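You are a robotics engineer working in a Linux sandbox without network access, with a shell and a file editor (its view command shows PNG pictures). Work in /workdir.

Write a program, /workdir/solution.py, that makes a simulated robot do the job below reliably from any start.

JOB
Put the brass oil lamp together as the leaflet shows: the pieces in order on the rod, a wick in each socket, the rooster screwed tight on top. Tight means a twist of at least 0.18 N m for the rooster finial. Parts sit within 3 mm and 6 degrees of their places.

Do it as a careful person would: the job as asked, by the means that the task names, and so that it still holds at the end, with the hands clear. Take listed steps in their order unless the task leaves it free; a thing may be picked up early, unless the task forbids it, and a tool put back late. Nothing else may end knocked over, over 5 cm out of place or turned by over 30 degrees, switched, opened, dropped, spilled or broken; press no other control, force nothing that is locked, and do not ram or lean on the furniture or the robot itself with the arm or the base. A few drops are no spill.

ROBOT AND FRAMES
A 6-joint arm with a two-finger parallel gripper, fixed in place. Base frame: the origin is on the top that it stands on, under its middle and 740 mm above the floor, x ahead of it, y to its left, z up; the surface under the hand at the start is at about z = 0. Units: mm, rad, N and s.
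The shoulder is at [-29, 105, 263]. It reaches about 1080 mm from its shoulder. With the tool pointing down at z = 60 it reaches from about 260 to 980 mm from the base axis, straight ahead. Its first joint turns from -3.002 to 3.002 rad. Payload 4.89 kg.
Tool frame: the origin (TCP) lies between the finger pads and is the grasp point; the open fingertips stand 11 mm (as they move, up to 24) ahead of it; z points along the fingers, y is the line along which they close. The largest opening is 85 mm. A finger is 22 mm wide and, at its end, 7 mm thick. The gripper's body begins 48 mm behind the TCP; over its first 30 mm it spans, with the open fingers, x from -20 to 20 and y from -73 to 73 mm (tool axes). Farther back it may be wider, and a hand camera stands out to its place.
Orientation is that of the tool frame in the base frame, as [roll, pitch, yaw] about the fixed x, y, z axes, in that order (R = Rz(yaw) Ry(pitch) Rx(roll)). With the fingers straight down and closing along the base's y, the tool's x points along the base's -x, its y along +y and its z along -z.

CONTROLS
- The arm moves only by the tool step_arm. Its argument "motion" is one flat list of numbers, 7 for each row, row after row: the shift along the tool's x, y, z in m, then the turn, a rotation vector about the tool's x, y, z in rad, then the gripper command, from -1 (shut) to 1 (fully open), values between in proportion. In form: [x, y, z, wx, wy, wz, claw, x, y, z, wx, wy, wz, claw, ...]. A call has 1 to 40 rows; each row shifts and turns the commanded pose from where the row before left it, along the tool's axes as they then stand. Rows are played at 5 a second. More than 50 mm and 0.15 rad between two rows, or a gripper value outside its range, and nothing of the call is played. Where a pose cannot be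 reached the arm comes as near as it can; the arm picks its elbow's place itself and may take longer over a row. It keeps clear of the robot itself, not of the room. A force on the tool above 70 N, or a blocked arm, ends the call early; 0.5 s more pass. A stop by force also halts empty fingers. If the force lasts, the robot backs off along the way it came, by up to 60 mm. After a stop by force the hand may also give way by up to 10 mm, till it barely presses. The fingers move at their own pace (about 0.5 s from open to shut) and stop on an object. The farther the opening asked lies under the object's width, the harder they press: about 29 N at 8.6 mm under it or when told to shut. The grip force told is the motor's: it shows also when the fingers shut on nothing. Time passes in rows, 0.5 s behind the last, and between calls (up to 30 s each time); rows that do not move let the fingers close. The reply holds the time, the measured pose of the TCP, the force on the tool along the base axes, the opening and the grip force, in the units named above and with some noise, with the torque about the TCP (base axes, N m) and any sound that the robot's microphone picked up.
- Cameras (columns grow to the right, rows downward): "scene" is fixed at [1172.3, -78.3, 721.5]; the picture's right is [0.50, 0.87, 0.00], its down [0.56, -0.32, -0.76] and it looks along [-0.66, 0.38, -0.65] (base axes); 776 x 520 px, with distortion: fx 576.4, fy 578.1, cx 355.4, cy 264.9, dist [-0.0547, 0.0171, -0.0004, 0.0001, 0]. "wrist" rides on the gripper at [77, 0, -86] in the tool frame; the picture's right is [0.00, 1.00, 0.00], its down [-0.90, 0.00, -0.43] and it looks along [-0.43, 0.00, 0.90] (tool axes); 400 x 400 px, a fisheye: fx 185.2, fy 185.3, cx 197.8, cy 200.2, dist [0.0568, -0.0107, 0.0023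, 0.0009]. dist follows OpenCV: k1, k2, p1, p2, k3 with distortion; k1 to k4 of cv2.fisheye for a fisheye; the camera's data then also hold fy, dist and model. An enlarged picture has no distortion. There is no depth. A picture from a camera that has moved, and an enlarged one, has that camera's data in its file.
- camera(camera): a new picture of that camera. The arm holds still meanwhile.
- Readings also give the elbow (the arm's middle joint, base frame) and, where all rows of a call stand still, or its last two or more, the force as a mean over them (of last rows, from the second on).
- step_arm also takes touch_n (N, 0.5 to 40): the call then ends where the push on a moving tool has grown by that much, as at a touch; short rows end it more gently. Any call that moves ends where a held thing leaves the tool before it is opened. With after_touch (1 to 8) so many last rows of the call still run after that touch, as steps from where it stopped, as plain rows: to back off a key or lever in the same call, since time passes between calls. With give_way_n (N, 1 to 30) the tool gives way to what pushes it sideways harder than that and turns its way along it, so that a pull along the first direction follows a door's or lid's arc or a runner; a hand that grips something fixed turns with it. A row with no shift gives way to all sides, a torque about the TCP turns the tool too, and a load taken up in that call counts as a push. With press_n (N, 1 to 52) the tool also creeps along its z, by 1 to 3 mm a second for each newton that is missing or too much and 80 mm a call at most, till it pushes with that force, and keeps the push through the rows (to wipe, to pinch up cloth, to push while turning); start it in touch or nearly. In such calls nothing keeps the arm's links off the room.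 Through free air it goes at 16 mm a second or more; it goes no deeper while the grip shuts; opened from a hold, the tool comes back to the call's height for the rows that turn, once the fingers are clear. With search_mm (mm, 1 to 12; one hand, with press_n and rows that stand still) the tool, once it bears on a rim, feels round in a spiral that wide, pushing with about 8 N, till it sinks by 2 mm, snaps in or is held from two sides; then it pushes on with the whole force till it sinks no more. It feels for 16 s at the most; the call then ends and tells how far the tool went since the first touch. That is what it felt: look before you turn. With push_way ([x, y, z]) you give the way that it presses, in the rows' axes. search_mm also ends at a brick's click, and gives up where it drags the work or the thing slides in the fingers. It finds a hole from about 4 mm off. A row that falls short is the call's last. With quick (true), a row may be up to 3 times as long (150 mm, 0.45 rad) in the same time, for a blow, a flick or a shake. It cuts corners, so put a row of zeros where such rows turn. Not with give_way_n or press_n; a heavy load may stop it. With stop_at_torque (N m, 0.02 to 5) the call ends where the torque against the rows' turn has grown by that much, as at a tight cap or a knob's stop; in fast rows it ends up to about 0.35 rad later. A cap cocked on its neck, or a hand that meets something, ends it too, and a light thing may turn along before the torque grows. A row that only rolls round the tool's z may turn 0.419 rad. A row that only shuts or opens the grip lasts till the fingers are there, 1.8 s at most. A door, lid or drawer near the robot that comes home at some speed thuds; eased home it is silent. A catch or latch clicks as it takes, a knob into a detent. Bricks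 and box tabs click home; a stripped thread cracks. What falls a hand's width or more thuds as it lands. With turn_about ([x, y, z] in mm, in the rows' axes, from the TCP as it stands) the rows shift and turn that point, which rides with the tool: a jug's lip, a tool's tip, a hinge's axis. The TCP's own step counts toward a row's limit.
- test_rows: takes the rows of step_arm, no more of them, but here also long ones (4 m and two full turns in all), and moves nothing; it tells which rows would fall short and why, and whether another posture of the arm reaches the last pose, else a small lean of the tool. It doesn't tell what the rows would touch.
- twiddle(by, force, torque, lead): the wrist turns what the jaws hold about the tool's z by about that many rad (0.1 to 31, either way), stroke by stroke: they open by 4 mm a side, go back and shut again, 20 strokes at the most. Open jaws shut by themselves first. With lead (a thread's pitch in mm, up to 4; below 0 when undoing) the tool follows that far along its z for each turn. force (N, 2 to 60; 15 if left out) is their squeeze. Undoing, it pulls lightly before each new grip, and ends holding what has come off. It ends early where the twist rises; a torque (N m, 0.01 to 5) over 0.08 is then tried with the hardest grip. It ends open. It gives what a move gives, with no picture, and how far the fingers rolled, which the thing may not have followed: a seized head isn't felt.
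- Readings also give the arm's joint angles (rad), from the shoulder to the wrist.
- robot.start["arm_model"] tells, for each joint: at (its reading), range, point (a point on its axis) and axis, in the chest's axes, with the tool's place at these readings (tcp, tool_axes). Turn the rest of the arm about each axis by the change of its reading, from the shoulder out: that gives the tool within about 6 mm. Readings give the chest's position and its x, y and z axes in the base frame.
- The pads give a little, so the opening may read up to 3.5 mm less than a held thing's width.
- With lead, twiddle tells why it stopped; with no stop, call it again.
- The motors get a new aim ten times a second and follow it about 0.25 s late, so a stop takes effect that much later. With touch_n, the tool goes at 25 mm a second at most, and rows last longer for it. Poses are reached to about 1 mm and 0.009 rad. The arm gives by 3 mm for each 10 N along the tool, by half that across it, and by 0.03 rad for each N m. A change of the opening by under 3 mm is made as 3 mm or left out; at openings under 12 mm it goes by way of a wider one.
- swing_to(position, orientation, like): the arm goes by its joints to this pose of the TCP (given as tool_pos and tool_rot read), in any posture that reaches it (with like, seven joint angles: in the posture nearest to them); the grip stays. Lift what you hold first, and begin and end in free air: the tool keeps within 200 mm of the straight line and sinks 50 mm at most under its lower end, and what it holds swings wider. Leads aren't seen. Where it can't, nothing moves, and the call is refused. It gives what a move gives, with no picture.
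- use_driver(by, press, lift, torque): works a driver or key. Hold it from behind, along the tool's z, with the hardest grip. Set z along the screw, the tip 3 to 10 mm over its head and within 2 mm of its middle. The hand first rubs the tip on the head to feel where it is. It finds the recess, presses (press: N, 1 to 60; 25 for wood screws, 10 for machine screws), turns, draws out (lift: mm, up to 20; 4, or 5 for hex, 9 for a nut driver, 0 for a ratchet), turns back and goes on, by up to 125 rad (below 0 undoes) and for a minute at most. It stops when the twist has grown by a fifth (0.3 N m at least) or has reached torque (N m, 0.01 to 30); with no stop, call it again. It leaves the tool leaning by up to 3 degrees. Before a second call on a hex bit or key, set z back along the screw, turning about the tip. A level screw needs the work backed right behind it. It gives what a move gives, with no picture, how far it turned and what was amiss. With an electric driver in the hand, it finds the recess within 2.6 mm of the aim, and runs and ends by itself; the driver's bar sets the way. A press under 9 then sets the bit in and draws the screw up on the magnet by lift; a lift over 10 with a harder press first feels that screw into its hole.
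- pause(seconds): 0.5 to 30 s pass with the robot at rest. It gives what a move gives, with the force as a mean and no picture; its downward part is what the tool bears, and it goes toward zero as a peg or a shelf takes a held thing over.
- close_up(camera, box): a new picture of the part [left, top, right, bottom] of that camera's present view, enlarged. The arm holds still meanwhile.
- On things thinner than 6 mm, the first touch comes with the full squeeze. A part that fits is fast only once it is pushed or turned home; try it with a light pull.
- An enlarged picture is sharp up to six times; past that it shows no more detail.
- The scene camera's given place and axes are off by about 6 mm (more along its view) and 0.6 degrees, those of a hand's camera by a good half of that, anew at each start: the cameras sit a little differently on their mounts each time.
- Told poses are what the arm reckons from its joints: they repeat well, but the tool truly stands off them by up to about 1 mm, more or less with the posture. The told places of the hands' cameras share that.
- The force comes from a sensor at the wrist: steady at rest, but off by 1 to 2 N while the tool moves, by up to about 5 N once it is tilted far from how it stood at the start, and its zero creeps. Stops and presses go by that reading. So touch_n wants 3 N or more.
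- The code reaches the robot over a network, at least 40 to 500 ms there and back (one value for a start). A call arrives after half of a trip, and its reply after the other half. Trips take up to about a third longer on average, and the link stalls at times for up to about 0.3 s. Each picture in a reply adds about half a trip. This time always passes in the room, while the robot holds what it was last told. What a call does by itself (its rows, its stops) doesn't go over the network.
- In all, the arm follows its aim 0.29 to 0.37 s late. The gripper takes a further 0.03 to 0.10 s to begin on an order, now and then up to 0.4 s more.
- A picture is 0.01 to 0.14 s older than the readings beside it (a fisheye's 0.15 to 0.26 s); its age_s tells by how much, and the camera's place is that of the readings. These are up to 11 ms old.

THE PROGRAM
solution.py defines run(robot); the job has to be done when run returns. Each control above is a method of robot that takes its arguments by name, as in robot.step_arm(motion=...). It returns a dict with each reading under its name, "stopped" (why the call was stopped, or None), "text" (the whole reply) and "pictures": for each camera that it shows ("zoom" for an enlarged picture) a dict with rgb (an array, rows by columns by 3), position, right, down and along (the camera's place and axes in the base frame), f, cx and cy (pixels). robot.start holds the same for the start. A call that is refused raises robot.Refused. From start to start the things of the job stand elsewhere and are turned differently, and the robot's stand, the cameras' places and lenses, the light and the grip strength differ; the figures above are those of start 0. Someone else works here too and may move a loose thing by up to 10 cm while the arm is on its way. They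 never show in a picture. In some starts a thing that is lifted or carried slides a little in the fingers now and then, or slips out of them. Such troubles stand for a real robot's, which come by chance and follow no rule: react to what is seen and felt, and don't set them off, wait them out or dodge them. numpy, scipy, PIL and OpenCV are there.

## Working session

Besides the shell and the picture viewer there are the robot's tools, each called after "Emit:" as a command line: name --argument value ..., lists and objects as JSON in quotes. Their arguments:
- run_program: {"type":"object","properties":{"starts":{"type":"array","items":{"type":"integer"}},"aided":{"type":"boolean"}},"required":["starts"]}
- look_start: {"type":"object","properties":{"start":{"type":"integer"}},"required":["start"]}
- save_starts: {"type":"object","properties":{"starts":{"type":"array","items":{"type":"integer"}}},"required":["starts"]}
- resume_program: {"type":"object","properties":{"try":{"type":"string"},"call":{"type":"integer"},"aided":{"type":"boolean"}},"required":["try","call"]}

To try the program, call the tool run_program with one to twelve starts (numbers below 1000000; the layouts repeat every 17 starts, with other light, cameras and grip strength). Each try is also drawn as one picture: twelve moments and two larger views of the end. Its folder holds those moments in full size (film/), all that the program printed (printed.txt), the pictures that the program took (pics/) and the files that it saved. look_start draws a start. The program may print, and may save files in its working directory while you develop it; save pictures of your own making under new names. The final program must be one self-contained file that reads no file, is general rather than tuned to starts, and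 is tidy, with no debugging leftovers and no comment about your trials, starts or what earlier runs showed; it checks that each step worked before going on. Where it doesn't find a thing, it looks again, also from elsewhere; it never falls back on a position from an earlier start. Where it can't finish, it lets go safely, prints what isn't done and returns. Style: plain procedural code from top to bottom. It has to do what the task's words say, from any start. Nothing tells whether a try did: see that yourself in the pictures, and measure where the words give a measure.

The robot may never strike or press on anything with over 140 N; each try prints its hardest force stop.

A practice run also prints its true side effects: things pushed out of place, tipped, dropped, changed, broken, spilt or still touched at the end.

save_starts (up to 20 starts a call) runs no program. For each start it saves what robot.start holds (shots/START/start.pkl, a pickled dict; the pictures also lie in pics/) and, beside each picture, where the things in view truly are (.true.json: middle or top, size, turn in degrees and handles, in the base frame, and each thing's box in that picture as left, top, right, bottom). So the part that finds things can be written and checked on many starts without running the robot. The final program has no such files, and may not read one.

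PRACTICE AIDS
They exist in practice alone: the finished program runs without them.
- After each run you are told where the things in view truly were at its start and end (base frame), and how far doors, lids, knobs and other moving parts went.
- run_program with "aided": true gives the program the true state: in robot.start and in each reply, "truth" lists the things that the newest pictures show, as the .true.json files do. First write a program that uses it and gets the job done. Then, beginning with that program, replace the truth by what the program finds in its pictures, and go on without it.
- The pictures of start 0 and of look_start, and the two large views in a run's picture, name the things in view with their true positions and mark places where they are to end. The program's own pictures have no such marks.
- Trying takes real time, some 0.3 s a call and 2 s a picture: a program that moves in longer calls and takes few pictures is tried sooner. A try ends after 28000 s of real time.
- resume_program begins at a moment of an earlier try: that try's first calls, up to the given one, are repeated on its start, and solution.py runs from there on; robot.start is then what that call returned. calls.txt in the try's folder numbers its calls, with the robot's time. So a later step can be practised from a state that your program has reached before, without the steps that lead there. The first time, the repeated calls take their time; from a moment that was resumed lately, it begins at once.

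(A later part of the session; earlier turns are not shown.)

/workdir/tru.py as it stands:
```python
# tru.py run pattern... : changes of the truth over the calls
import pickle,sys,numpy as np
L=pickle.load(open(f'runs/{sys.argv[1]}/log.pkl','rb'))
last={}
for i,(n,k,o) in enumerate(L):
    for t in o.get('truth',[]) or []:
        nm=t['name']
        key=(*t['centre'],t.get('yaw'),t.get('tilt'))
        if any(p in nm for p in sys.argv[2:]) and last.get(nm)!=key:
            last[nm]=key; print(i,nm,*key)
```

```bash
cd /workdir && cat src/j_screw.py src/z_run.py; cat build.sh; cat exp/dev.py exp/r6.py; cat sumr.py
```

```text
# ---------------------------------------------------------------- the rooster

def azimuth_for(last_joint):
    """The azimuth in which the upright hand over the rod has its last joint at an angle."""
    return solve_arm(np.r_[lamp().place + ROD_TOP * UP, 0, 0][None])[0][0, 0] + np.pi - last_joint


def screw(pose, centre, angle, step=0.12, **stops):
    """Turn the hand clockwise from a pose round the upright through a centre.  Gives the pose that it ends in."""
    turns = np.linspace(0, -angle, int(abs(angle) / step) + 2)[1:]
    poses = [np.r_[centre + turned(turn * UP) @ (pose[:3] - centre), pose[3] + turn, pose[4]] for turn in turns]
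    return poses[-1] if play(poses, **stops) else here()


def locate_cone(pose):
    """Find the top of the stack from two sides while the rooster hovers over it in the pose."""
    places = []
    for side in (-1, 1):
        slide(shifted(pose, 32 * side * tool_axes(pose)[:, 1]), step=16)
        seen = seen_on_rod(CONE, 3.0 if places else 6.0)
        if seen:
            places.append(seen.place)
            set_lamp(np.mean(places, 0), lamp().axes)
    if not places:
        doubt(lamp())
    return bool(places)


def thread_catches(pose, centre):
    """Turn the rooster on the rod's end, and back if it jams.  Tells whether it then resists a light pull."""
    turned_to = screw(pose, centre, 4.2, stop_at_torque=0.2)
    if job.reply['stopped']:
        turned_to = screw(turned_to, centre, -((pose[3] + 0.2 - turned_to[3]) % (2 * np.pi)))
    height = job.place[2]
    play(np.linspace(turned_to, shifted(turned_to, 10 * UP), 11), touch_n=6)
    return job.place[2] < height + 2.5


def start_rooster():
    """Take the rooster from the table and start it on the rod's thread."""
    pick_up(ROOSTER, ROOSTER.tilts)
    for offset in (0, 2, -2):
        azimuth = azimuth_for(-2.7)
        travel(on_rod(ROD_TOP + HOVER + 30, azimuth))
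        check_held()
        if not locate_cone(on_rod(ROD_TOP + HOVER + 10, azimuth)):
            continue
        goal = shifted(on_rod(ROD_TOP + 9, azimuth), offset * heading(azimuth))
        bias = settle(goal, job.held.place, 13 * UP, touch_n=TOUCH)
        if bias is not None and not slide(shifted(goal, -22 * UP) + bias, step=1, touch_n=4):
            if thread_catches(np.r_[job.place - 2 * UP, (goal + bias)[3:]], lamp().place + bias[:3]):
                return release_rooster()
        slide(shifted(here(), 30 * UP), step=8)
    raise Trouble('the rooster does not catch on the thread')


def release_rooster():
    """Open the fingers so wide that they can turn round the rooster, and note how it stands."""
    forget(*listed(ROOSTER))
    job.things.append(make_thing(ROOSTER, seated(ROOSTER).place, turned(here()[3] * UP)))
    job.held = None
    grip(WIDE)


def fork_rooster():
    """Turn the open hand back round the rooster, take out the arm's error, and close the fingers loosely on it."""
    first = azimuth_for(-2.2)
    azimuth = first - (first - azimuth_of(known(ROOSTER)[0].axes[:, 0])) % np.pi
    pose = pose_with(pad_corner(FORK, 0), seated(ROOSTER).place + 30 * UP, azimuth, 0.0)
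    travel(pose, WIDE)
    job.aim_place = job.aim_place + 0.7 * (job.place - job.aim_place)
    play([pose], FORK, rest=3)
    return pose


def run_rooster_down():
    """Turn the rooster by half turns till it meets the cone bead.  The loose fingers do not push the lamp about."""
    for _ in range(20):
        pose = fork_rooster()
        screw(pose, pose[:3], pose[3] - azimuth_for(1.3), 0.09, stop_at_torque=0.1)
        is_down = job.reply['stopped']
        release_rooster()
        if is_down:
            return
    raise Trouble('the rooster does not come down on the cone bead')


def tighten_rooster():
    """Press on the rooster, which keeps the foot from turning, and turn it by small steps till it is tight."""
    free_force, free_twist = job.force, job.reply['wrist_torque'][2]
    for _ in range(8):
        pose = shifted(fork_rooster(), -4 * UP)
        grip(SHUT)
        if abs(job.width - ROOSTER.grip[0]) > 3:
            grip(WIDE)
            raise Trouble('the rooster is not found between the fingers')
        twists, tight = [0.0] * 6, False
        while not tight and solve_arm(pose[None])[0][0, 5] < 2.6:
            pose = shifted(pose, 0.1 * (job.force - free_force) * [1, 1, 0])
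            pose = screw(pose, pose[:3], 0.07 if twists[-1] > 0.12 else 0.2, rest=3)
            twists.append(job.reply['wrist_torque'][2] - free_twist)
            tight = np.mean(twists[-2:]) > TIGHT or min(twists[-6:]) > FIRM
        release_rooster()
        if tight:
            return slide(shifted(here(), 70 * UP))
    raise Trouble('the rooster does not come tight')


# ---------------------------------------------------------------- the job

def begin(robot):
    """Set up what the program knows, from the readings and pictures of the start."""
    job.robot, job.wrist = robot, robot.start['pictures']['wrist']
    note(robot.start)
    job.aim_place, job.aim_axes, job.opening = job.place, job.axes, FULL_OPENING
    job.told_place = job.wrist_place = job.axes.T @ (job.wrist['position'] - job.place)
    job.told_axes = job.wrist_axes = job.axes.T @ camera_axes(job.wrist)
    job.scene_turn, job.table_hues = np.eye(3), {'scene': [], 'wrist': []}
    job.things, job.rack, job.failed_grips, job.held = [], [], [], None
    job.wall = job.table = np.zeros((2 * MAP_SPAN // MAP_CELL,) * 2, np.uint8)
    job.wall_gap, job.table_middle = np.full(job.wall.shape, 500.0), job.place * [1, 1, 0]
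    job.wall_normal, job.wall_front, job.leaflet_front = np.zeros(3), -MAP_SPAN, MAP_SPAN
    job.lamp_kind, job.lamp_yaw, job.loose_kinds = FOOT, 0.0, list(KINDS)
    job.may_lie = {ROOSTER.name}
    job.lost_at_lamp = job.wicks_in_doubt = job.calibrated = job.foot_moved = False


def look_round():
    """Find the things, and correct both cameras."""
    slide(np.r_[job.place[:2], 400, here()[3:]])
    map_room()
    survey()
    job.calibrated = job.calibrated or calibrate_wrist()
    if not job.calibrated:
        travel(plan_look(lamp())[0][0])
        job.calibrated = calibrate_wrist()
    if not job.calibrated:
        raise Trouble('the hand camera does not show the finger pads')
    calibrate_scene()


def recover(trouble):
    """Get the hand clear after a step has gone wrong, and look round if something has fallen."""
    job.aim_place, job.aim_axes = job.place, job.axes
    at_lamp = any(np.linalg.norm(thing.place[:2] - job.place[:2]) < 110 for thing in listed(job.lamp_kind))
    job.lost_at_lamp = job.lost_at_lamp or at_lamp and job.held is None
    job.wicks_in_doubt |= LARGE_DISH not in job.loose_kinds and (at_lamp or isinstance(trouble, Dropped))
    if isinstance(trouble, Dropped):
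        grip(job.held_width + 12)
    rise = ROD_TOP + 25 - held_at(here()).place[2] if job.held and at_lamp else np.clip(330 - job.place[2], 0, 60)
    slide(shifted(here(), max(rise, 0) * UP), step=10, touch_n=15)
    if job.held:
        put_down()
    if isinstance(trouble, Dropped):
        survey()


def attempt(step, *arguments):
    """Do a step, several times if need be.  Tells whether it worked."""
    trouble, job.lost_at_lamp = None, False
    for _ in range(8):
        try:
            if trouble:
                recover(trouble)
            step(*arguments)
            return True
        except (Trouble, job.robot.Refused) as error:
            print(f'Trouble: {error}.')
            trouble = error
    attempt_to_rest(trouble)
    return False


def attempt_to_rest(trouble):
    """Put down what the hand holds and take the arm away."""
    for _ in range(3):
        try:
            recover(trouble)
            return park()
        except (Trouble, job.robot.Refused) as error:
            trouble = error


def steps_of_job():
    pieces = [(f'put the {piece.name} on the rod', mount, piece) for piece in PIECES]
    wicks = [(f'stand a wick in socket {index + 1}', set_wick, index) for index in range(5)]
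    checks = [(f'see to the wick in socket {index + 1}', keep_wick, index) for index in range(5)]
    return [('find the parts', look_round), ('make room round the foot', make_room),
            *pieces[:3], *wicks, *pieces[3:5], *checks, *pieces[5:],
            ('start the rooster on the thread', start_rooster), ('screw the rooster down', run_rooster_down),
            ('turn the rooster tight', tighten_rooster), *checks, ('take the hand away', park)]


def run(robot):
    begin(robot)
    steps = steps_of_job()
    for number, (_, *step) in enumerate(steps):
        if not attempt(*step):
            print('Not done: ' + '; '.join(text for text, *_ in steps[number:]) + '.')
            return
    print('The lamp is assembled and the rooster is tight.')
#!/bin/bash
cd /workdir; cat src/*.py "$@" > solution.py; python3 -m py_compile solution.py && wc -l solution.py
cat src/*.py > lib.py
import builtins, pickle, time, sys, traceback, os
np.set_printoptions(precision=2,suppress=True,linewidth=200)
def _who():
    f=sys._getframe(2); n=[]
    while f and len(n)<3:
        if f.f_code.co_name not in ('play','f','<genexpr>','<lambda>','_fit','slide'): n.append(f.f_code.co_name)
        f=f.f_back
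    return '<'.join(n[:2])
class Rec:
    def __init__(s,robot): s.r=robot; s.start=robot.start; s.log=[('start',{},robot.start)]; s.Refused=robot.Refused; s.out=open('trace.txt','w')
    def say(s,*a): builtins.print(len(s.log)-1,*a,file=s.out,flush=True)
    def __getattr__(s,name):
        def f(**k):
            out=getattr(s.r,name)(**k); s.log.append((name,k,pickle.loads(pickle.dumps(out))))
            if 'tool_pos' in out:
                s.say(name,_who(),'t',out['time_s'],'n',len(k.get('motion',[]))//7,np.array(out['tool_pos']),'err',(np.array(out['tool_pos'])-job.aim_place).round(1),'F',np.array(out.get('mean force',out['contact_force'])).round(1),'T',np.array(out['wrist_torque']),'w',out['gripper_width'],out['stopped'] or '',out.get('sound',''),[l for l in out['text'].split('\n') if 'sound' in l or 'hear' in l or 'leant' in l] or '')
            return out
        return f
    def save(s): pickle.dump(s.log,open('log.pkl','wb'))
_fit0=fit
def fit(pic,kind,place,axes,freedom,slack=3.0):
    r=_fit0(pic,kind,place,axes,freedom,slack); w=_who()
    if 'recognise' not in w:
        job.robot.say('  fit',w,getattr(kind,'name','pads'),r[0],'d',r[0]-place,'turn',(Rotation.from_matrix(r[1]@axes.T).as_rotvec()*57.3).round(1),'share',round(r[2],2))
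        im=np.ascontiguousarray(pic['rgb'][...,::-1]).copy()
        for P,N,b in visible_edges(pic,kind,r[0],r[1]):
            for u,v in project(pic,P).round().astype(int): im[v,u]=(255,0,255)
        cv2.imwrite(f'fit_{len(job.robot.log)-1:04d}_{slack:g}.jpg',im[::-1,::-1])
    return r
_rec0=recognise
def recognise(pic,ev,mask):
    r=_rec0(pic,ev,mask); job.robot.say('  rec',pic['camera'],*((r.kind.name,r.middle.round(1),round(r.worth,2)) if r else ('none',on_plane(pic,mask[:,0].mean(0),12).round()))); return r
def checkpoint(name):
    d={k:v for k,v in vars(job).items() if k!='robot'}
    pickle.dump((d,PIECES,WICK,ROOSTER,FOOT),open(f'ck_{len(job.robot.log)-1:04d}.pkl','wb')); job.robot.say('CHECKPOINT',name)
def restore(robot,path):
    d=pickle.load(open(path,'rb'))[0]; K={k.name:k for k in [*PIECES,WICK,ROOSTER,FOOT]}
    kind=lambda k:K.get(k.name,k)
    def thing(t):
        n=make_thing(kind(t.kind),t.place,t.axes); n.worth=t.worth; return n
    vars(job).update(d); job.robot=robot; n=len(KINDS)-len(job.loose_kinds); K['lamp']=job.lamp_kind=lamp_with(PIECES[:n]) if n else FOOT
    job.things=[thing(t) for t in job.things]; job.held=job.held and thing(job.held)
    job.loose_kinds=[kind(k) for k in job.loose_kinds]
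    if 'tool_pos' in robot.start:
        told=job.place; note(robot.start)
        if np.linalg.norm(told-job.place)>1.5: robot.say('RESUMED ELSEWHERE',job.place-told); job.aim_place=job.aim_place+job.place-told
_run,_attempt,_print,_share=run,attempt,print,share_of
def print(*a,**k):
    _print(len(job.robot.log)-1,*a,**k); job.robot.say('PRINT',*a)
def share_of(c,p):
    r=_share(c,p); job.robot.say('  share',_who(),c,round(float(r),2)); return r
def attempt(step,*a):
    checkpoint(step.__name__+' '+' '.join(str(getattr(x,'name',x)) for x in a)); return _attempt(step,*a)
def run(robot):
    robot=Rec(robot)
    try: _run(robot)
    finally: robot.save()
# one line for each try: end state from the truth in the log (aided) and troubles
import sys,glob,pickle,numpy as np
Z={'tall baluster':64,'flat lamp collar':95,'large oil dish':114,'ball bead':141,'waisted baluster':170,'small oil dish':197,'cone bead':219,'rooster finial':261}
for run in sorted(glob.glob(f'runs/{sys.argv[1]}_*')):
    L=pickle.load(open(run+'/log.pkl','rb')); last={}; first={}
    for _,_,o in L:
        for t in o.get('truth',[]):
            if 'wick' not in t['name'] or 'rack' in t['name']: last[t['name']]=t; first.setdefault(t['name'],t)
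    bad=[f"{n} z{last[n]['centre'][2]}" for n in Z if n in last and abs(last[n]['centre'][2]-Z[n])>1.5]
    sp=(last['large oil dish']['yaw']-last['small oil dish']['yaw']+36)%72-36 if 'small oil dish' in last and 'large oil dish' in last else None
    mv=[(n,np.linalg.norm(np.subtract(last[n]['centre'],first[n]['centre'])).round()) for n in last if 'rack' in n or 'leaflet' in n or 'foot' in n]
    F=max(np.linalg.norm(o['contact_force']) for _,_,o in L if 'contact_force' in o)
    print(run[5:],len(L),'bad',bad,'spout',sp,[(n.split()[-1],float(d)) for n,d in mv if d>1],'maxF',round(F),'leant',sum('leant' in o.get('text','') for _,_,o in L),'thud',sum('thud' in o.get('text','') for _,_,o in L))
```

```bash
cd /workdir && for r in runs/031_*; do echo "== $r"; grep -n "PRINT" $r/trace.txt | cut -c1-160; grep "tighten_rooster" $r/trace.txt | grep "screw<" | sed -E 's/.*T \[([^]]*)\].*/\1/' | awk '{printf "%s ", $3} END {print ""}'; done; python3 tru.py 031_start1023 foot | head -30; python3 tru.py 031_start1011 foot | head -30;  python3 tru.py 031_start1015 foot | head -30
```

```text
== runs/031_start1003
1527:467 PRINT The lamp is assembled and the rooster is tight.
0.13 0.19 0.2 0.23 0.25 0.29 0.31 0.35 
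== runs/031_start1004
713:97 PRINT Trouble: the large dish is not between the open fingers.
1477:344 PRINT Trouble: the small dish is not between the open fingers.
1853:516 PRINT The lamp is assembled and the rooster is tight.
0.09 0.18 0.16 0.16 0.24 0.23 0.26 0.35 
== runs/031_start1011
1366:342 PRINT Trouble: the small dish has slipped out of the fingers.
1823:548 PRINT The lamp is assembled and the rooster is tight.
0.13 0.17 0.23 0.18 0.22 0.29 0.3 0.31 
== runs/031_start1014
1102:285 PRINT Trouble: the hand met something on its way down to the waisted baluster.
1526:510 PRINT The lamp is assembled and the rooster is tight.
0.1 0.15 0.19 0.22 0.22 0.23 0.27 0.36 
== runs/031_start1015
1632:489 PRINT The lamp is assembled and the rooster is tight.
0.07 0.11 0.14 0.16 0.16 0.14 0.19 0.22 0.24 0.27 0.3 0.34 
== runs/031_start1017
1729:546 PRINT The lamp is assembled and the rooster is tight.
0.16 0.13 0.18 0.18 0.21 0.26 0.26 0.28 0.35 
== runs/031_start1023
1725:502 PRINT The lamp is assembled and the rooster is tight.
0.12 0.2 0.22 0.25 0.28 0.31 0.35 
== runs/031_start1027
1561:488 PRINT The lamp is assembled and the rooster is tight.
0.15 0.14 0.16 0.23 0.22 0.23 0.25 0.28 0.33 0.36 
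== runs/031_start1033
1398:460 PRINT Trouble: the rooster does not catch on the thread.
1593:568 PRINT The lamp is assembled and the rooster is tight.
0.15 0.19 0.2 0.21 0.25 0.26 0.33 0.39 
== runs/031_start1041
1620:502 PRINT The lamp is assembled and the rooster is tight.
0.12 0.16 0.18 0.21 0.26 0.3 0.28 0.33 0.37 
0 oil lamp foot 420.0 108.0 119.0 176.0 0
16 oil lamp foot 401.0 26.0 119.0 180.0 0
315 oil lamp foot 401.0 25.0 119.0 180.0 0
316 oil lamp foot 401.0 26.0 119.0 180.0 0
443 oil lamp foot 401.0 25.0 119.0 180.0 0
492 oil lamp foot 401.0 25.0 119.0 179.0 0
0 oil lamp foot 295.0 -544.0 119.0 -168.0 0
16 oil lamp foot 318.0 -465.0 119.0 -168.0 0
70 oil lamp foot 318.0 -464.0 119.0 -168.0 0
143 oil lamp foot 318.0 -463.0 119.0 -168.0 0
472 oil lamp foot 318.0 -465.0 121.0 -169.0 1
473 oil lamp foot 318.0 -465.0 120.0 -169.0 1
474 oil lamp foot 318.0 -463.0 119.0 -169.0 0
0 oil lamp foot 584.0 -196.0 119.0 -43.0 0
57 oil lamp foot 584.0 -197.0 119.0 -43.0 0
84 oil lamp foot 584.0 -196.0 120.0 -43.0 0
85 oil lamp foot 584.0 -196.0 119.0 -43.0 0
424 oil lamp foot 583.0 -196.0 119.0 -43.0 0
425 oil lamp foot 589.0 -198.0 121.0 -51.0 1
427 oil lamp foot 591.0 -196.0 119.0 -51.0 0
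430 oil lamp foot 590.0 -197.0 120.0 -51.0 0
431 oil lamp foot 591.0 -197.0 119.0 -51.0 0
433 oil lamp foot 590.0 -196.0 120.0 -51.0 0
434 oil lamp foot 590.0 -197.0 120.0 -52.0 0
435 oil lamp foot 591.0 -197.0 119.0 -52.0 0
437 oil lamp foot 590.0 -197.0 120.0 -52.0 0
439 oil lamp foot 590.0 -197.0 119.0 -52.0 0
441 oil lamp foot 590.0 -197.0 120.0 -52.0 0
442 oil lamp foot 590.0 -198.0 120.0 -52.0 0
443 oil lamp foot 590.0 -198.0 119.0 -52.0 0
445 oil lamp foot 590.0 -198.0 120.0 -52.0 0
447 oil lamp foot 590.0 -198.0 119.0 -52.0 0
449 oil lamp foot 590.0 -198.0 120.0 -52.0 0
450 oil lamp foot 590.0 -198.0 119.0 -52.0 0
458 oil lamp foot 589.0 -198.0 120.0 -53.0 0
459 oil lamp foot 590.0 -198.0 119.0 -53.0 0
461 oil lamp foot 589.0 -198.0 120.0 -53.0 0
463 oil lamp foot 589.0 -198.0 119.0 -53.0 0
470 oil lamp foot 589.0 -199.0 119.0 -53.0 0
471 oil lamp foot 589.0 -198.0 119.0 -53.0 0
473 oil lamp foot 589.0 -199.0 119.0 -53.0 0
474 oil lamp foot 588.0 -199.0 120.0 -53.0 0
475 oil lamp foot 589.0 -199.0 120.0 -53.0 0
```

```bash
cd /workdir; cat tr.sh tru.py
```

```text
#!/bin/bash
# tr.sh run from to : compact trace
awk -v a=$2 -v b=$3 '$1>=a && $1<=b' runs/$1/trace.txt | sed -e 's/step_arm //' -e 's/stopped in row \([0-9]*\): the force on the tool changed.*/TOUCH row \1/' -e 's/  */ /g' -e 's/\[ /[/g' -e 's/ \]/]/g' | grep -v "${4:-ZZZ}" | cut -c1-${5:-190}
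# tru.py run pattern... : changes of the truth over the calls
import pickle,sys,numpy as np
L=pickle.load(open(f'runs/{sys.argv[1]}/log.pkl','rb'))
last={}
for i,(n,k,o) in enumerate(L):
    for t in o.get('truth',[]) or []:
        nm=t['name']
        key=(*t['centre'],t.get('yaw'),t.get('tilt'))
        if any(p in nm for p in sys.argv[2:]) and last.get(nm)!=key:
            last[nm]=key; print(i,nm,*key)
```

```bash
cd /workdir && ./tr.sh 031_start1015 408 430 "ZZZ" 220 | grep -v "fit check_held" | head -60; echo; ./tr.sh 031_start1033 395 462 "fit " 200 | head -90
```

```text
408 settle<grasp t 751.6 n 3 [600.9 -482.5 47.2] err [0.5 0.6 -0.3] F [0.1 0.4 0.5] T [-0.03 -0.02 0.01] w 26.4 
409 fit check_place<grasp rooster [600.61 -483.13 -0.05] d [0.71 -0.26 -0.04] turn [0. 0. 0.5] share 0.61
410 grasp<pick_up t 753.5 n 3 [600.9 -482.5 47.3] err [0.9 1. -0.5] F [0. 0.4 0.5] T [-0.02 0. 0.01] w 26.4 
411 grip<grasp t 754.9 n 2 [600.1 -483.4 47.8] err [0.1 0.1 -0.] F [-0.7 0.3 1.2] T [-0.04 -0.07 0.03] w 9.9 
412 grasp<pick_up t 756.8 n 5 [600. -482.7 69.2] err [-0.6 0.4 -0.3] F [-0.4 0.5 -1.1] T [-0.03 -0.08 0.02] w 9.9 
414 travel<start_rooster t 763.2 n 25 [580. -194.3 327.7] err [-2.4 0.7 -0.2] F [0.1 0.6 -0.9] T [0.02 -0.03 0.02] w 9.9 
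416 locate_cone<start_rooster t 765.5 n 5 [607.5 -178. 307.3] err [-2.5 0.8 -0.5] F [-0.4 -0.3 -1.] T [0.03 -0.13 0.] w 9.9 
417 fit check_place<seen_on_rod cone bead [584.2 -196.78 209.04] d [2.06 -2.43 0.04] turn [0. 0. 0.] share 0.54
417 fit check_place<seen_on_rod cone bead [588.38 -193.77 209.43] d [0.24 0.59 0.43] turn [0. 0. 0.] share 0.18
417 fit check_place<seen_on_rod cone bead [585.53 -188.6 207.84] d [0.39 0.56 -1.16] turn [0. 0. 0.] share 0.16
417 fit check_place<seen_on_rod cone bead [578.52 -188.57 211.34] d [-0.62 0.59 2.34] turn [0. 0. 0.] share 0.16
417 fit check_place<seen_on_rod cone bead [575.64 -194.57 208.84] d [-0.5 -0.21 -0.16] turn [0. 0. 0.] share 0.16
417 fit check_place<seen_on_rod cone bead [579.6 -199.7 207.19] d [0.47 -0.15 -1.81] turn [0. 0. 0.] share 0.21
417 fit check_place<seen_on_rod cone bead [584.27 -196.83 209.23] d [-0.87 2.72 0.23] turn [0. 0. 0.] share 0.52
417 share seen_on_rod<locate_cone brass 1.0
418 locate_cone<start_rooster t 768.2 n 6 [552.5 -210.5 307.3] err [-2.3 0.7 -0.5] F [-0. 0. -1.] T [-0.01 0. 0.02] w 9.9 
419 fit check_place<seen_on_rod cone bead [584.35 -196.68 208.57] d [0.15 0.1 -0.43] turn [0. 0. 0.] share 0.54
419 fit check_place<seen_on_rod cone bead [586.85 -196.84 208.94] d [-0.34 -0.06 -0.06] turn [0. 0. 0.] share 0.13
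419 fit check_place<seen_on_rod cone bead [584.8 -193.75 207.37] d [-0.9 0.44 -1.63] turn [0. 0. 0.] share 0.15
419 fit check_place<seen_on_rod cone bead [583.13 -193.87 207.88] d [0.43 0.31 -1.12] turn [0. 0. 0.] share 0.19
419 fit check_place<seen_on_rod cone bead [580.97 -196.6 209.48] d [-0.22 0.18 0.48] turn [0. 0. 0.] share 0.16
419 fit check_place<seen_on_rod cone bead [582.63 -199.42 209.33] d [-0.07 -0.04 0.33] turn [0. 0. 0.] share 0.17
419 fit check_place<seen_on_rod cone bead [585.31 -198.46 208.49] d [-0.39 0.92 -0.51] turn [0. 0. 0.] share 0.18
419 share seen_on_rod<locate_cone brass 1.0
420 settle<start_rooster t 771.3 n 3 [581.3 -196.6 306.9] err [-3.2 0.8 -0.9] F [-0.5 -0.2 -0.7] T [0.07 -0.13 0.01] w 9.9 
421 settle<start_rooster t 772.9 n 3 [584.7 -197.2 301.] err [-2.7 0.9 -0.6] F [-0.2 -0.3 -0.9] T [0.06 -0.07 -0.01] w 9.9 
422 settle<start_rooster t 774.3 n 3 [584.6 -197.4 296.8] err [-2.5 1. -0.6] F [-0.1 -0. -0.9] T [0.03 -0.04 0.01] w 9.9 
423 settle<start_rooster t 775.8 n 3 [584.6 -197.2 295.4] err [-2.3 1.2 -0.1] F [-0.5 0. -1.] T [0.01 -0.08 0.02] w 9.9 
424 start_rooster<attempt t 778.8 n 25 [582.4 -197. 286.2] err [-4.2 1.6 13.3] F [3.8 -0.1 -1.1] T [-0.04 -0.25 -0.01] w 9.9 TOUCH row 11
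425 screw<thread_catches t 787.3 n 38 [587.8 -198.9 285.] err [0.3 3. 0.8] F [3.3 5.7 -0.6] T [0.17 -0.15 0.03] w 9.9 
426 thread_catches<start_rooster t 789.2 n 13 [588.3 -198.5 284.9] err [0.8 3.4 -9.3] F [2. 4.4 -2.7] T [-0.06 -0.09 -0.01] w 9.9 TOUCH row 6
427 grip<release_rooster t 791.5 n 2 [588.9 -198.3 284.9] err [0.6 0.2 0.] F [0. 0.6 -0.5] T [0.01 -0.05 0.02] w 71.9 
427 CHECKPOINT run_rooster_down 
428 travel<fork_rooster t 799.4 n 33 [582.9 -199.4 282.9] err [-1.4 -2.7 0.4] F [0.2 0. 0.1] T [0.04 -0.07 -0.01] w 71.9 
429 fork_rooster<run_rooster_down t 801.0 n 4 [585.1 -198.4 282.4] err [0.8 -1.7 -0.1] F [3.1 -2.9 -1.] T [0. -0.13 -0.01] w 16.1 
430 screw<run_rooster_down t 812.1 n 35 [585.5 -197.9 282.7] err [1.2 -1.2 0.2] F [6.5 1.5 1.3] T [0. -0.2 0.03] w 15.6 

395 settle<grasp t 641.3 n 3 [395.2 596. 28.9] err [0.8 3.4 1.9] F [-1.4 -0.9 3.] T [0.35 -0.17 0.11] w 42.4 
397 grip<grasp t 643.0 n 2 [395.3 596.2 29.3] err [0.9 3.6 2.3] F [-1.4 -0.8 3.7] T [0.35 -0.17 0.14] w 25.5 
398 grasp<pick_up t 644.6 n 5 [395.8 598.2 52.7] err [0.4 2.9 1.8] F [-1.1 -1. 1.5] T [0.32 -0.13 0.08] w 25.5 
400 travel<put_down t 653.2 n 38 [436.8 580.9 97.4] err [0.4 2.1 2.2] F [-1.2 -1.4 2.1] T [0.51 0. 0.15] w 25.5 
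401 put_down<pick_up t 654.7 n 4 [437.1 580.8 61.9] err [0.7 2. 1.7] F [-1.1 -1.4 1.8] T [0.51 -0.01 0.17] w 25.5 
403 put_down<pick_up t 657.0 n 5 [437.2 581.6 39.2] err [0.8 2.8 2.] F [-1.2 -1.4 2.4] T [0.54 0. 0.16] w 25.5 
404 put_down<pick_up t 660.4 n 20 [437.1 583. 24.8] err [0.7 4.2 11.6] F [-1.3 -1.5 3.4] T [0.5 0.02 0.15] w 25.5 TOUCH row 15
405 grip<let_go t 661.7 n 2 [437.1 583. 24.8] err [0. 0. 0.] F [-1.1 -1.5 3.6] T [0.49 0. 0.16] w 37.7 
406 let_go<put_down t 663.5 n 6 [430.6 618.5 50.4] err [0. -1.4 0.7] F [-1.1 -1.6 3.4] T [0.42 0.01 0.11] w 37.7 
407 travel<inspect t 668.2 n 20 [440.1 561.7 167.1] err [-0.2 -2.8 0.1] F [-0.1 0.3 0.4] T [-0.04 -0.03 0.01] w 25.5 
408 share tip_share<guesses pale 0.0
408 share tip_share<guesses pale 0.0
408 share tip_share<guesses pale 0.0
408 share tip_share<guesses pale 0.0
408 share tip_share<guesses pale 0.0
408 share tip_share<guesses pale 0.0
408 share tip_share<guesses pale 0.0
408 share tip_share<recognise pale 0.0
408 share tip_share<recognise pale 0.0
408 share tip_share<recognise pale 0.0
408 share tip_share<recognise pale 0.0
408 share tip_share<recognise pale 0.0
408 share tip_share<recognise pale 0.0
408 share tip_share<recognise pale 0.0
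408 rec wrist rooster [439.1 564.6 16.3] 0.73
409 travel<grasp t 669.7 n 3 [440.1 561.7 167.1] err [0.4 -3. -0.4] F [-0.3 0.3 0.3] T [-0.08 -0.03 0.01] w 25.5 
410 grasp<pick_up t 674.2 n 5 [439.5 562.5 82.4] err [-0.2 -2.2 -0.1] F [-0.2 0.2 0.5] T [-0.03 -0.03 0.02] w 25.5 
411 settle<grasp t 676.0 n 3 [440.2 563.5 62.7] err [0.5 -1.2 -0.8] F [-0.2 0.2 0.7] T [-0.02 0.02 0.03] w 25.5 
412 settle<grasp t 677.3 n 3 [439.3 564.6 55.3] err [0.2 -0.8 -0.2] F [-0.2 0.3 0.5] T [-0.02 -0.02 0.01] w 25.5 
413 settle<grasp t 678.6 n 3 [440. 564.6 49.5] err [0.4 -0.5 -0.6] F [0. 0.1 0.7] T [-0.03 0. 0.03] w 25.5 
414 settle<grasp t 679.8 n 3 [440.2 563.6 47.5] err [0.8 -1.2 -0.5] F [0. 0.2 0.5] T [-0.05 -0.02 0.03] w 25.5 
416 grip<grasp t 681.2 n 2 [440.2 563.6 47.9] err [0.8 -1.2 -0.1] F [-0.3 0.1 1.6] T [-0.04 0.03 0.02] w 9.9 
417 grasp<pick_up t 682.8 n 5 [440.8 563.4 69.6] err [0.6 -1.5 0.1] F [-0.1 -0.2 -0.2] T [-0.05 -0.02 0.02] w 9.9 
419 travel<start_rooster t 691.2 n 37 [220.4 487.7 339.6] err [-0.8 -6. -2.3] F [-0.7 -0.2 -0.6] T [-0.02 -0.02 0.03] w 9.9 
421 locate_cone<start_rooster t 693.1 n 5 [200.5 513.8 328.3] err [-1. -5.4 -2.] F [0.2 0.2 -0.9] T [0.01 0.01 0.02] w 9.9 
422 share seen_on_rod<locate_cone brass 1.0
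423 locate_cone<start_rooster t 695.2 n 6 [233.8 459.8 327.7] err [-1.6 -5. -2.6] F [0. -0.1 -1.] T [-0.05 -0.05 0.03] w 9.9 
424 share seen_on_rod<locate_cone brass 1.0
425 settle<start_rooster t 697.6 n 4 [219.3 486.3 327.8] err [-1.1 -6.1 -2.5] F [0.1 -0.2 -0.5] T [0.03 0.02 0.01] w 9.9 
426 settle<start_rooster t 698.9 n 3 [220.3 491.4 323.6] err [-0.8 -5.9 -2.1] F [0.1 0.1 -0.6] T [-0.03 -0.03 0.04] w 9.9 
427 settle<start_rooster t 700.2 n 3 [221.3 491.9 319.] err [-0.6 -5.5 -2.3] F [0. 0.3 -0.8] T [-0.04 -0.02 0.04] w 9.9 
428 settle<start_rooster t 701.4 n 3 [221.2 491.7 317.7] err [-0.4 -5.4 -1.9] F [-0. 0.2 -0.7] T [-0.02 0. 0.04] w 9.9 
429 start_rooster<attempt t 703.9 n 24 [220.1 487.8 308.5] err [-1.3 -9.2 11.3] F [0.1 0.4 0.4] T [0.06 -0.01 0.02] w 9.9 TOUCH row 9
430 screw<thread_catches t 712.1 n 38 [226.2 500.7 308.9] err [-0.9 -0.3 2.4] F [0. -0.5 5.5] T [-0.17 0.05 0.01] w 9.9 
431 thread_catches<start_rooster t 715.4 n 13 [226.6 500.8 316.6] err [-0.5 -0.2 0.1] F [0.2 0.1 -1.1] T [0.02 0.04 0.] w 9.9 
432 start_rooster<attempt t 717.2 n 6 [225.4 500.1 346.7] err [-1.2 -0.7 0.1] F [0.1 -0.3 -1.2] T [0.03 0.01 0.01] w 9.9 
433 travel<start_rooster t 725.3 n 37 [219.7 492.7 350.2] err [-0.7 0.4 -0.1] F [-0. 0.1 -0.7] T [-0.05 -0.02 0.03] w 9.9 
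435 locate_cone<start_rooster t 727.0 n 5 [202.4 519.2 329.9] err [-1.1 -0.4 -0.5] F [-0.1 -0.1 -0.8] T [0.05 -0.03 0.03] w 9.9 
436 share seen_on_rod<locate_cone brass 1.0
437 locate_cone<start_rooster t 729.1 n 6 [236.3 465.5 330.1] err [-0.9 0.3 -0.3] F [0.1 0.1 -0.7] T [-0.05 -0.01 0.03] w 9.9 
438 share seen_on_rod<locate_cone brass 1.0
439 settle<start_rooster t 731.6 n 3 [221. 493.7 330.3] err [-0.8 0.2 -0.1] F [0.2 -0.2 -0.4] T [0.07 0.01 0.02] w 9.9 
440 settle<start_rooster t 732.9 n 3 [221.6 493.7 323.] err [-1.1 0.3 -0.2] F [0. 0.1 -0.8] T [-0.01 -0.03 0.04] w 9.9 
441 settle<start_rooster t 734.1 n 3 [221.7 493.5 319.2] err [-0.8 0.4 -0.4] F [0. 0.2 -0.4] T [-0.02 -0.02 0.04] w 9.9 
442 settle<start_rooster t 735.4 n 3 [221.6 493.4 317.3] err [-1.1 0.3 -0.4] F [0.1 -0.1 -0.5] T [0.04 -0.01 0.03] w 9.9 
443 start_rooster<attempt t 737.4 n 24 [221.3 493.4 312.2] err [-1.6 0.1 16.4] F [-0.1 -0.1 -0.6] T [0. -0.03 0.02] w 9.9 TOUCH row 7
444 screw<thread_catches t 745.6 n 38 [216.4 492.3 310.5] err [-1. 0.1 0.3] F [-1.3 2.6 2.4] T [0.23 0.13 0.02] w 9.9 
445 thread_catches<start_rooster t 748.8 n 13 [216.8 491.9 319.5] err [-0.6 -0.3 -0.7] F [-0.1 0. -0.7] T [0. -0.04 0.01] w 9.9 
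446 start_rooster<attempt t 750.7 n 6 [216.2 491.8 348.5] err [-0.6 -0.1 -1.] F [0.3 0.1 -1.1] T [-0.01 0.06 0.] w 9.9 
447 travel<start_rooster t 758.9 n 38 [219.8 492.4 350.1] err [-0.3 -0.1 -0.3] F [0.2 -0.1 -0.8] T [0.02 0.02 0.02] w 9.9 
449 locate_cone<start_rooster t 760.9 n 5 [202.2 519.9 333.] err [-0.6 -0.5 -0.8] F [0.1 0. -0.4] T [0. 0.02 0.04] w 9.9 
450 share seen_on_rod<locate_cone brass 1.0
451 locate_cone<start_rooster t 763.0 n 6 [235.6 465.3 332.9] err [-0.9 -0.7 -0.9] F [0.2 -0.4 -0.9] T [0.03 0.02 0.02] w 9.9 
452 share seen_on_rod<locate_cone brass 1.0
453 settle<start_rooster t 765.4 n 3 [218.1 490.8 333.1] err [-0.3 -1.1 -0.7] F [0.4 -0.2 -0.5] T [0.02 0.06 0.02] w 9.9 
454 settle<start_rooster t 766.7 n 3 [218.7 492.4 326.9] err [0.1 -0.6 -0.5] F [0.3 0.2 -0.4] T [-0.03 0.03 0.03] w 9.9 
455 settle<start_rooster t 767.9 n 3 [217.6 491.9 322.4] err [-0.6 -0.6 -0.8] F [0.2 -0.1 -0.4] T [0.03 0. 0.03] w 9.9 
456 settle<start_rooster t 769.1 n 3 [218.7 492.2 321.] err [-0.2 -0.3 -0.7] F [0.1 -0.1 -0.4] T [0.02 -0.01 0.02] w 9.9 
457 start_rooster<attempt t 771.8 n 24 [218.2 491.8 312.5] err [-0.9 -0.5 13.] F [-0.2 0.2 1.] T [-0.03 -0.03 0.04] w 9.9 TOUCH row 10
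458 screw<thread_catches t 780.0 n 38 [220.6 489.8 312.3] err [-0.1 -1.2 1.8] F [-1.1 -1.3 5.8] T [-0.06 0.17 0.03] w 9.9 
459 thread_catches<start_rooster t 783.2 n 13 [221.2 489.9 319.9] err [0.5 -1.1 -0.6] F [0.2 0.2 -1.2] T [0. 0.02 0.01] w 9.9 
460 start_rooster<attempt t 785.1 n 6 [221.5 489.3 349.1] err [0.3 -0.6 -0.8] F [0. 0.3 -1.1] T [-0.03 0.01 0.01] w 9.9 
460 PRINT Trouble: the rooster does not catch on the thread.
461 recover<attempt t 786.3 n 3 [221.5 489.3 349.1] err [0. 0. 0.] F [-0. 0.4 -1.2] T [-0.06 0.01 0.] w 9.9 
462 travel<put_down t 790.2 n 16 [358.7 319.1 141.9] err [-0.7 0.1 -1.] F [0.6 0.9 -1.3] T [-0.1 0.07 0.02] w 9.9 
```

```bash
cd /workdir && ./tr.sh 031_start1033 415 460 "ZZZ" 200 | grep -E "fit check_held" | awk '{print}' | head -70; python3 tru.py 031_start1033 rooster | sed -n 1,60p; cat rp.py mont.py
```

```text
418 fit check_held<grasp rooster [440.73 563.91 22.22] d [-0.08 -0.31 -0.09] turn [0. 0. 0.] share 0.23
418 fit check_held<grasp rooster [444. 565.11 16.1] d [3.19 0.89 -6.2] turn [-1.1 5.3 0.6] share 0.31
418 fit check_held<grasp rooster [438.02 564.06 14.53] d [-2.79 -0.16 -7.78] turn [-2.1 10.9 0.7] share 0.41
418 fit check_held<grasp rooster [452.77 566.51 22.29] d [-0.12 -0.1 -2.46] turn [-0.2 3.2 -1.8] share 0.28
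418 fit check_held<grasp rooster [448.79 566.08 16.81] d [1.82 0.63 -6.09] turn [-0.8 4.4 0.5] share 0.32
418 fit check_held<grasp rooster [435.71 563.36 15.83] d [1.05 0.39 -7.13] turn [-0.9 7.2 -1.] share 0.42
418 fit check_held<grasp rooster [432.12 562.57 16.69] d [3.35 0.82 -8.17] turn [0. 2.3 1.4] share 0.59
418 fit check_held<grasp rooster [440.93 564.47 12.6] d [0.12 0.25 -5.71] turn [-1.7 8. 0.6] share 0.39
418 fit check_held<grasp rooster [440.43 564.21 9.45] d [-0.38 -0.02 -4.86] turn [-2. 8.4 0.7] share 0.42
418 fit check_held<grasp rooster [436.69 563.16 8.88] d [-4.12 -1.06 -1.43] turn [-2.2 8.3 0.9] share 0.55
420 fit check_held<start_rooster rooster [215.73 486.06 278.51] d [-0.01 0.02 -0.] turn [0. 0. 0.] share 0.44
420 fit check_held<start_rooster rooster [215.98 485.94 278.71] d [0.24 -0.1 0.2] turn [-0.3 -0.3 0.6] share 0.59
420 fit check_held<start_rooster rooster [213.6 484.89 267.69] d [-2.14 -1.15 -10.83] turn [-0.1 -0.8 -0.6] share 0.49
420 fit check_held<start_rooster rooster [202.48 477.85 282.66] d [1.53 1.06 -0.18] turn [2.4 -3.5 0.2] share 0.36
420 fit check_held<start_rooster rooster [210.18 482.16 277.06] d [2.03 0.85 -2.74] turn [1.1 -2.8 0.7] share 0.44
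420 fit check_held<start_rooster rooster [218.61 487.79 273.68] d [-4.79 -3. -5.35] turn [-0.3 -0.3 0.] share 0.49
420 fit check_held<start_rooster rooster [228.76 493.46 279.62] d [-2.09 -1.89 -1.7] turn [-0.4 -1. 0.2] share 0.51
420 fit check_held<start_rooster rooster [215.32 485.88 270.33] d [-0.42 -0.16 -4.18] turn [-1.7 2.6 -0.8] share 0.72
420 fit check_held<start_rooster rooster [215.28 485.85 270.26] d [-0.45 -0.19 -0.25] turn [-1.7 2.6 -0.7] share 0.72
420 fit check_held<start_rooster rooster [215.21 485.81 270.08] d [-0.53 -0.23 3.57] turn [-1.5 2.3 -0.8] share 0.72
434 fit check_held<start_rooster rooster [217.7 491.25 280.73] d [0.1 -0.03 -0.04] turn [0. 0. 0.] share 0.7
434 fit check_held<start_rooster rooster [217.86 491.2 280.81] d [0.25 -0.08 0.04] turn [-0.1 -0.2 -0.3] share 0.74
434 fit check_held<start_rooster rooster [217.87 491.2 280.83] d [0.26 -0.08 0.06] turn [-0.1 -0.1 -0.3] share 0.75
448 fit check_held<start_rooster rooster [217.83 491.16 280.8] d [-0.33 -0.08 0.19] turn [0. 0. 0.] share 0.29
448 fit check_held<start_rooster rooster [216.12 489.82 279.07] d [-2.05 -1.42 -1.53] turn [-0.5 0.5 -0.8] share 0.48
448 fit check_held<start_rooster rooster [219.86 491.32 277.11] d [1.7 0.07 -3.49] turn [-0.2 -1.3 -0.8] share 0.7
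448 fit check_held<start_rooster rooster [199.27 479.96 285.69] d [-1.1 -0.45 0.91] turn [0.3 0.6 1.1] share 0.37
448 fit check_held<start_rooster rooster [211.48 487.5 281.02] d [2.39 1.78 -0.63] turn [1.4 -1.4 1.9] share 0.32
448 fit check_held<start_rooster rooster [219.92 491.36 277.13] d [-7.31 -5.4 -4.57] turn [-5.9 8.4 -0.9] share 0.71
448 fit check_held<start_rooster rooster [233.97 500.31 281.61] d [-1.97 -1.74 -3.27] turn [1. -3.7 -0.6] share 0.43
448 fit check_held<start_rooster rooster [219.79 491.28 276.9] d [1.63 0.04 0.29] turn [0. -1.6 -0.9] share 0.69
448 fit check_held<start_rooster rooster [219.76 491.26 276.84] d [1.6 0.01 4.23] turn [0.1 -1.7 -0.9] share 0.69
448 fit check_held<start_rooster rooster [215.6 489.12 273.83] d [-2.56 -2.13 5.22] turn [-9. 13.2 0.3] share 0.47
0 rooster finial 398.0 601.0 10.0 172.0 99
397 rooster finial 398.0 600.0 10.0 171.0 99
398 rooster finial 399.0 603.0 33.0 171.0 98
400 rooster finial 438.0 561.0 105.0 12.0 2
401 rooster finial 439.0 561.0 70.0 11.0 2
403 rooster finial 439.0 562.0 47.0 11.0 2
404 rooster finial 439.0 564.0 32.0 11.0 2
405 rooster finial 440.0 565.0 32.0 11.0 0
416 rooster finial 440.0 564.0 32.0 11.0 1
417 rooster finial 437.0 563.0 32.0 11.0 1
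419 rooster finial 219.0 488.0 302.0 -148.0 7
421 rooster finial 201.0 515.0 291.0 -148.0 4
423 rooster finial 235.0 461.0 290.0 -148.0 4
425 rooster finial 220.0 487.0 290.0 -148.0 4
426 rooster finial 221.0 493.0 286.0 -148.0 5
427 rooster finial 222.0 493.0 281.0 -148.0 5
428 rooster finial 222.0 493.0 280.0 -148.0 5
429 rooster finial 221.0 489.0 271.0 -148.0 4
430 rooster finial 226.0 501.0 271.0 -29.0 5
431 rooster finial 226.0 501.0 279.0 -29.0 5
432 rooster finial 225.0 500.0 309.0 -29.0 5
433 rooster finial 220.0 493.0 312.0 -149.0 4
435 rooster finial 203.0 520.0 292.0 -149.0 4
437 rooster finial 237.0 466.0 289.0 -149.0 5
439 rooster finial 222.0 494.0 288.0 -149.0 5
440 rooster finial 223.0 494.0 281.0 -149.0 4
441 rooster finial 222.0 494.0 278.0 -149.0 5
442 rooster finial 222.0 494.0 276.0 -149.0 5
443 rooster finial 222.0 494.0 270.0 -149.0 5
444 rooster finial 215.0 493.0 269.0 -29.0 3
445 rooster finial 216.0 493.0 278.0 -29.0 3
446 rooster finial 215.0 492.0 307.0 -30.0 3
447 rooster finial 221.0 493.0 309.0 -149.0 3
449 rooster finial 203.0 520.0 292.0 -149.0 4
451 rooster finial 236.0 466.0 292.0 -149.0 4
453 rooster finial 219.0 491.0 292.0 -149.0 4
454 rooster finial 219.0 492.0 285.0 -149.0 4
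455 rooster finial 218.0 492.0 281.0 -149.0 4
456 rooster finial 219.0 492.0 280.0 -149.0 5
457 rooster finial 219.0 492.0 271.0 -149.0 5
458 rooster finial 220.0 490.0 271.0 -29.0 4
459 rooster finial 221.0 490.0 279.0 -29.0 4
460 rooster finial 221.0 490.0 308.0 -30.0 4
462 rooster finial 359.0 319.0 99.0 40.0 7
463 rooster finial 360.0 320.0 64.0 40.0 7
465 rooster finial 359.0 320.0 43.0 40.0 2
466 rooster finial 359.0 320.0 32.0 40.0 2
467 rooster finial 360.0 321.0 32.0 40.0 0
478 rooster finial 359.0 321.0 32.0 40.0 0
479 rooster finial 360.0 322.0 54.0 40.0 0
481 rooster finial 220.0 492.0 314.0 -148.0 0
483 rooster finial 203.0 519.0 294.0 -148.0 0
485 rooster finial 237.0 465.0 294.0 -148.0 0
487 rooster finial 219.0 492.0 294.0 -148.0 0
488 rooster finial 220.0 493.0 286.0 -148.0 0
489 rooster finial 219.0 492.0 282.0 -148.0 0
490 rooster finial 219.0 492.0 280.0 -149.0 0
491 rooster finial 219.0 493.0 268.0 -149.0 0
492 rooster finial 217.0 493.0 268.0 -29.0 0
493 rooster finial 217.0 492.0 268.0 -29.0 0
# replay helpers
import pickle,sys,glob
from t3 import *
from mont import mont
np.set_printoptions(precision=2,suppress=True,linewidth=200)
class Log:
    def __init__(s,run,ck=None):
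        s.L=pickle.load(open(f'runs/{run}/log.pkl','rb'))
        cks=sorted(glob.glob(f'runs/{run}/ck_*.pkl')); s.d=pickle.load(open(ck or cks[0],'rb'))[0]; vars(job).update(s.d)
    def pic(s,i):
        k,o=s.L[i][1:]
        for j in range(i,-1,-1):
            if 'tool_pos' in s.L[j][2]: note(s.L[j][2]); break
        pic=dict(o['pictures']['zoom'])
        if k['camera']=='wrist':
            job.axes = Rotation.from_matrix(camera_axes(pic) @ job.told_axes.T).as_matrix()
            job.place = pic['position'] - job.axes @ job.told_place
        job.table_hues=getattr(job,'table_hues',{'scene':[],'wrist':[]}); job.scene_turn=getattr(job,'scene_turn',np.eye(3))
        job.view=prepared(pic,k['camera']); return job.view
def show(pic,kind,place,axes):
    im=np.ascontiguousarray(pic['rgb'][...,::-1]).copy()
    for P,N,b in visible_edges(pic,kind,place,axes):
        for u,v in project(pic,P).round().astype(int): im[v,u]=(255,0,255)
    return im[::-1,::-1] if pic['camera']=='wrist' else im
import cv2,numpy as np,sys,glob
def mont(files,out,cols=3,size=None,crop=None):
    ims=[cv2.imread(x) if isinstance(x,str) else x for x in files]
    if crop: ims=[i[crop[1]:crop[3],crop[0]:crop[2]] for i in ims]
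    if size is None: size=(ims[0].shape[1],ims[0].shape[0])
    res=[]
    for i in ims:
        s=min(size[0]/i.shape[1],size[1]/i.shape[0])
        j=cv2.resize(i,(int(i.shape[1]*s),int(i.shape[0]*s)),interpolation=cv2.INTER_AREA if s<1 else cv2.INTER_CUBIC)
        c=np.zeros((size[1],size[0],3),np.uint8); c[:j.shape[0],:j.shape[1]]=j; res.append(c)
    while len(res)%cols: res.append(np.zeros_like(res[0]))
    cv2.imwrite(out,np.vstack([np.hstack(res[i:i+cols]) for i in range(0,len(res),cols)]))
```

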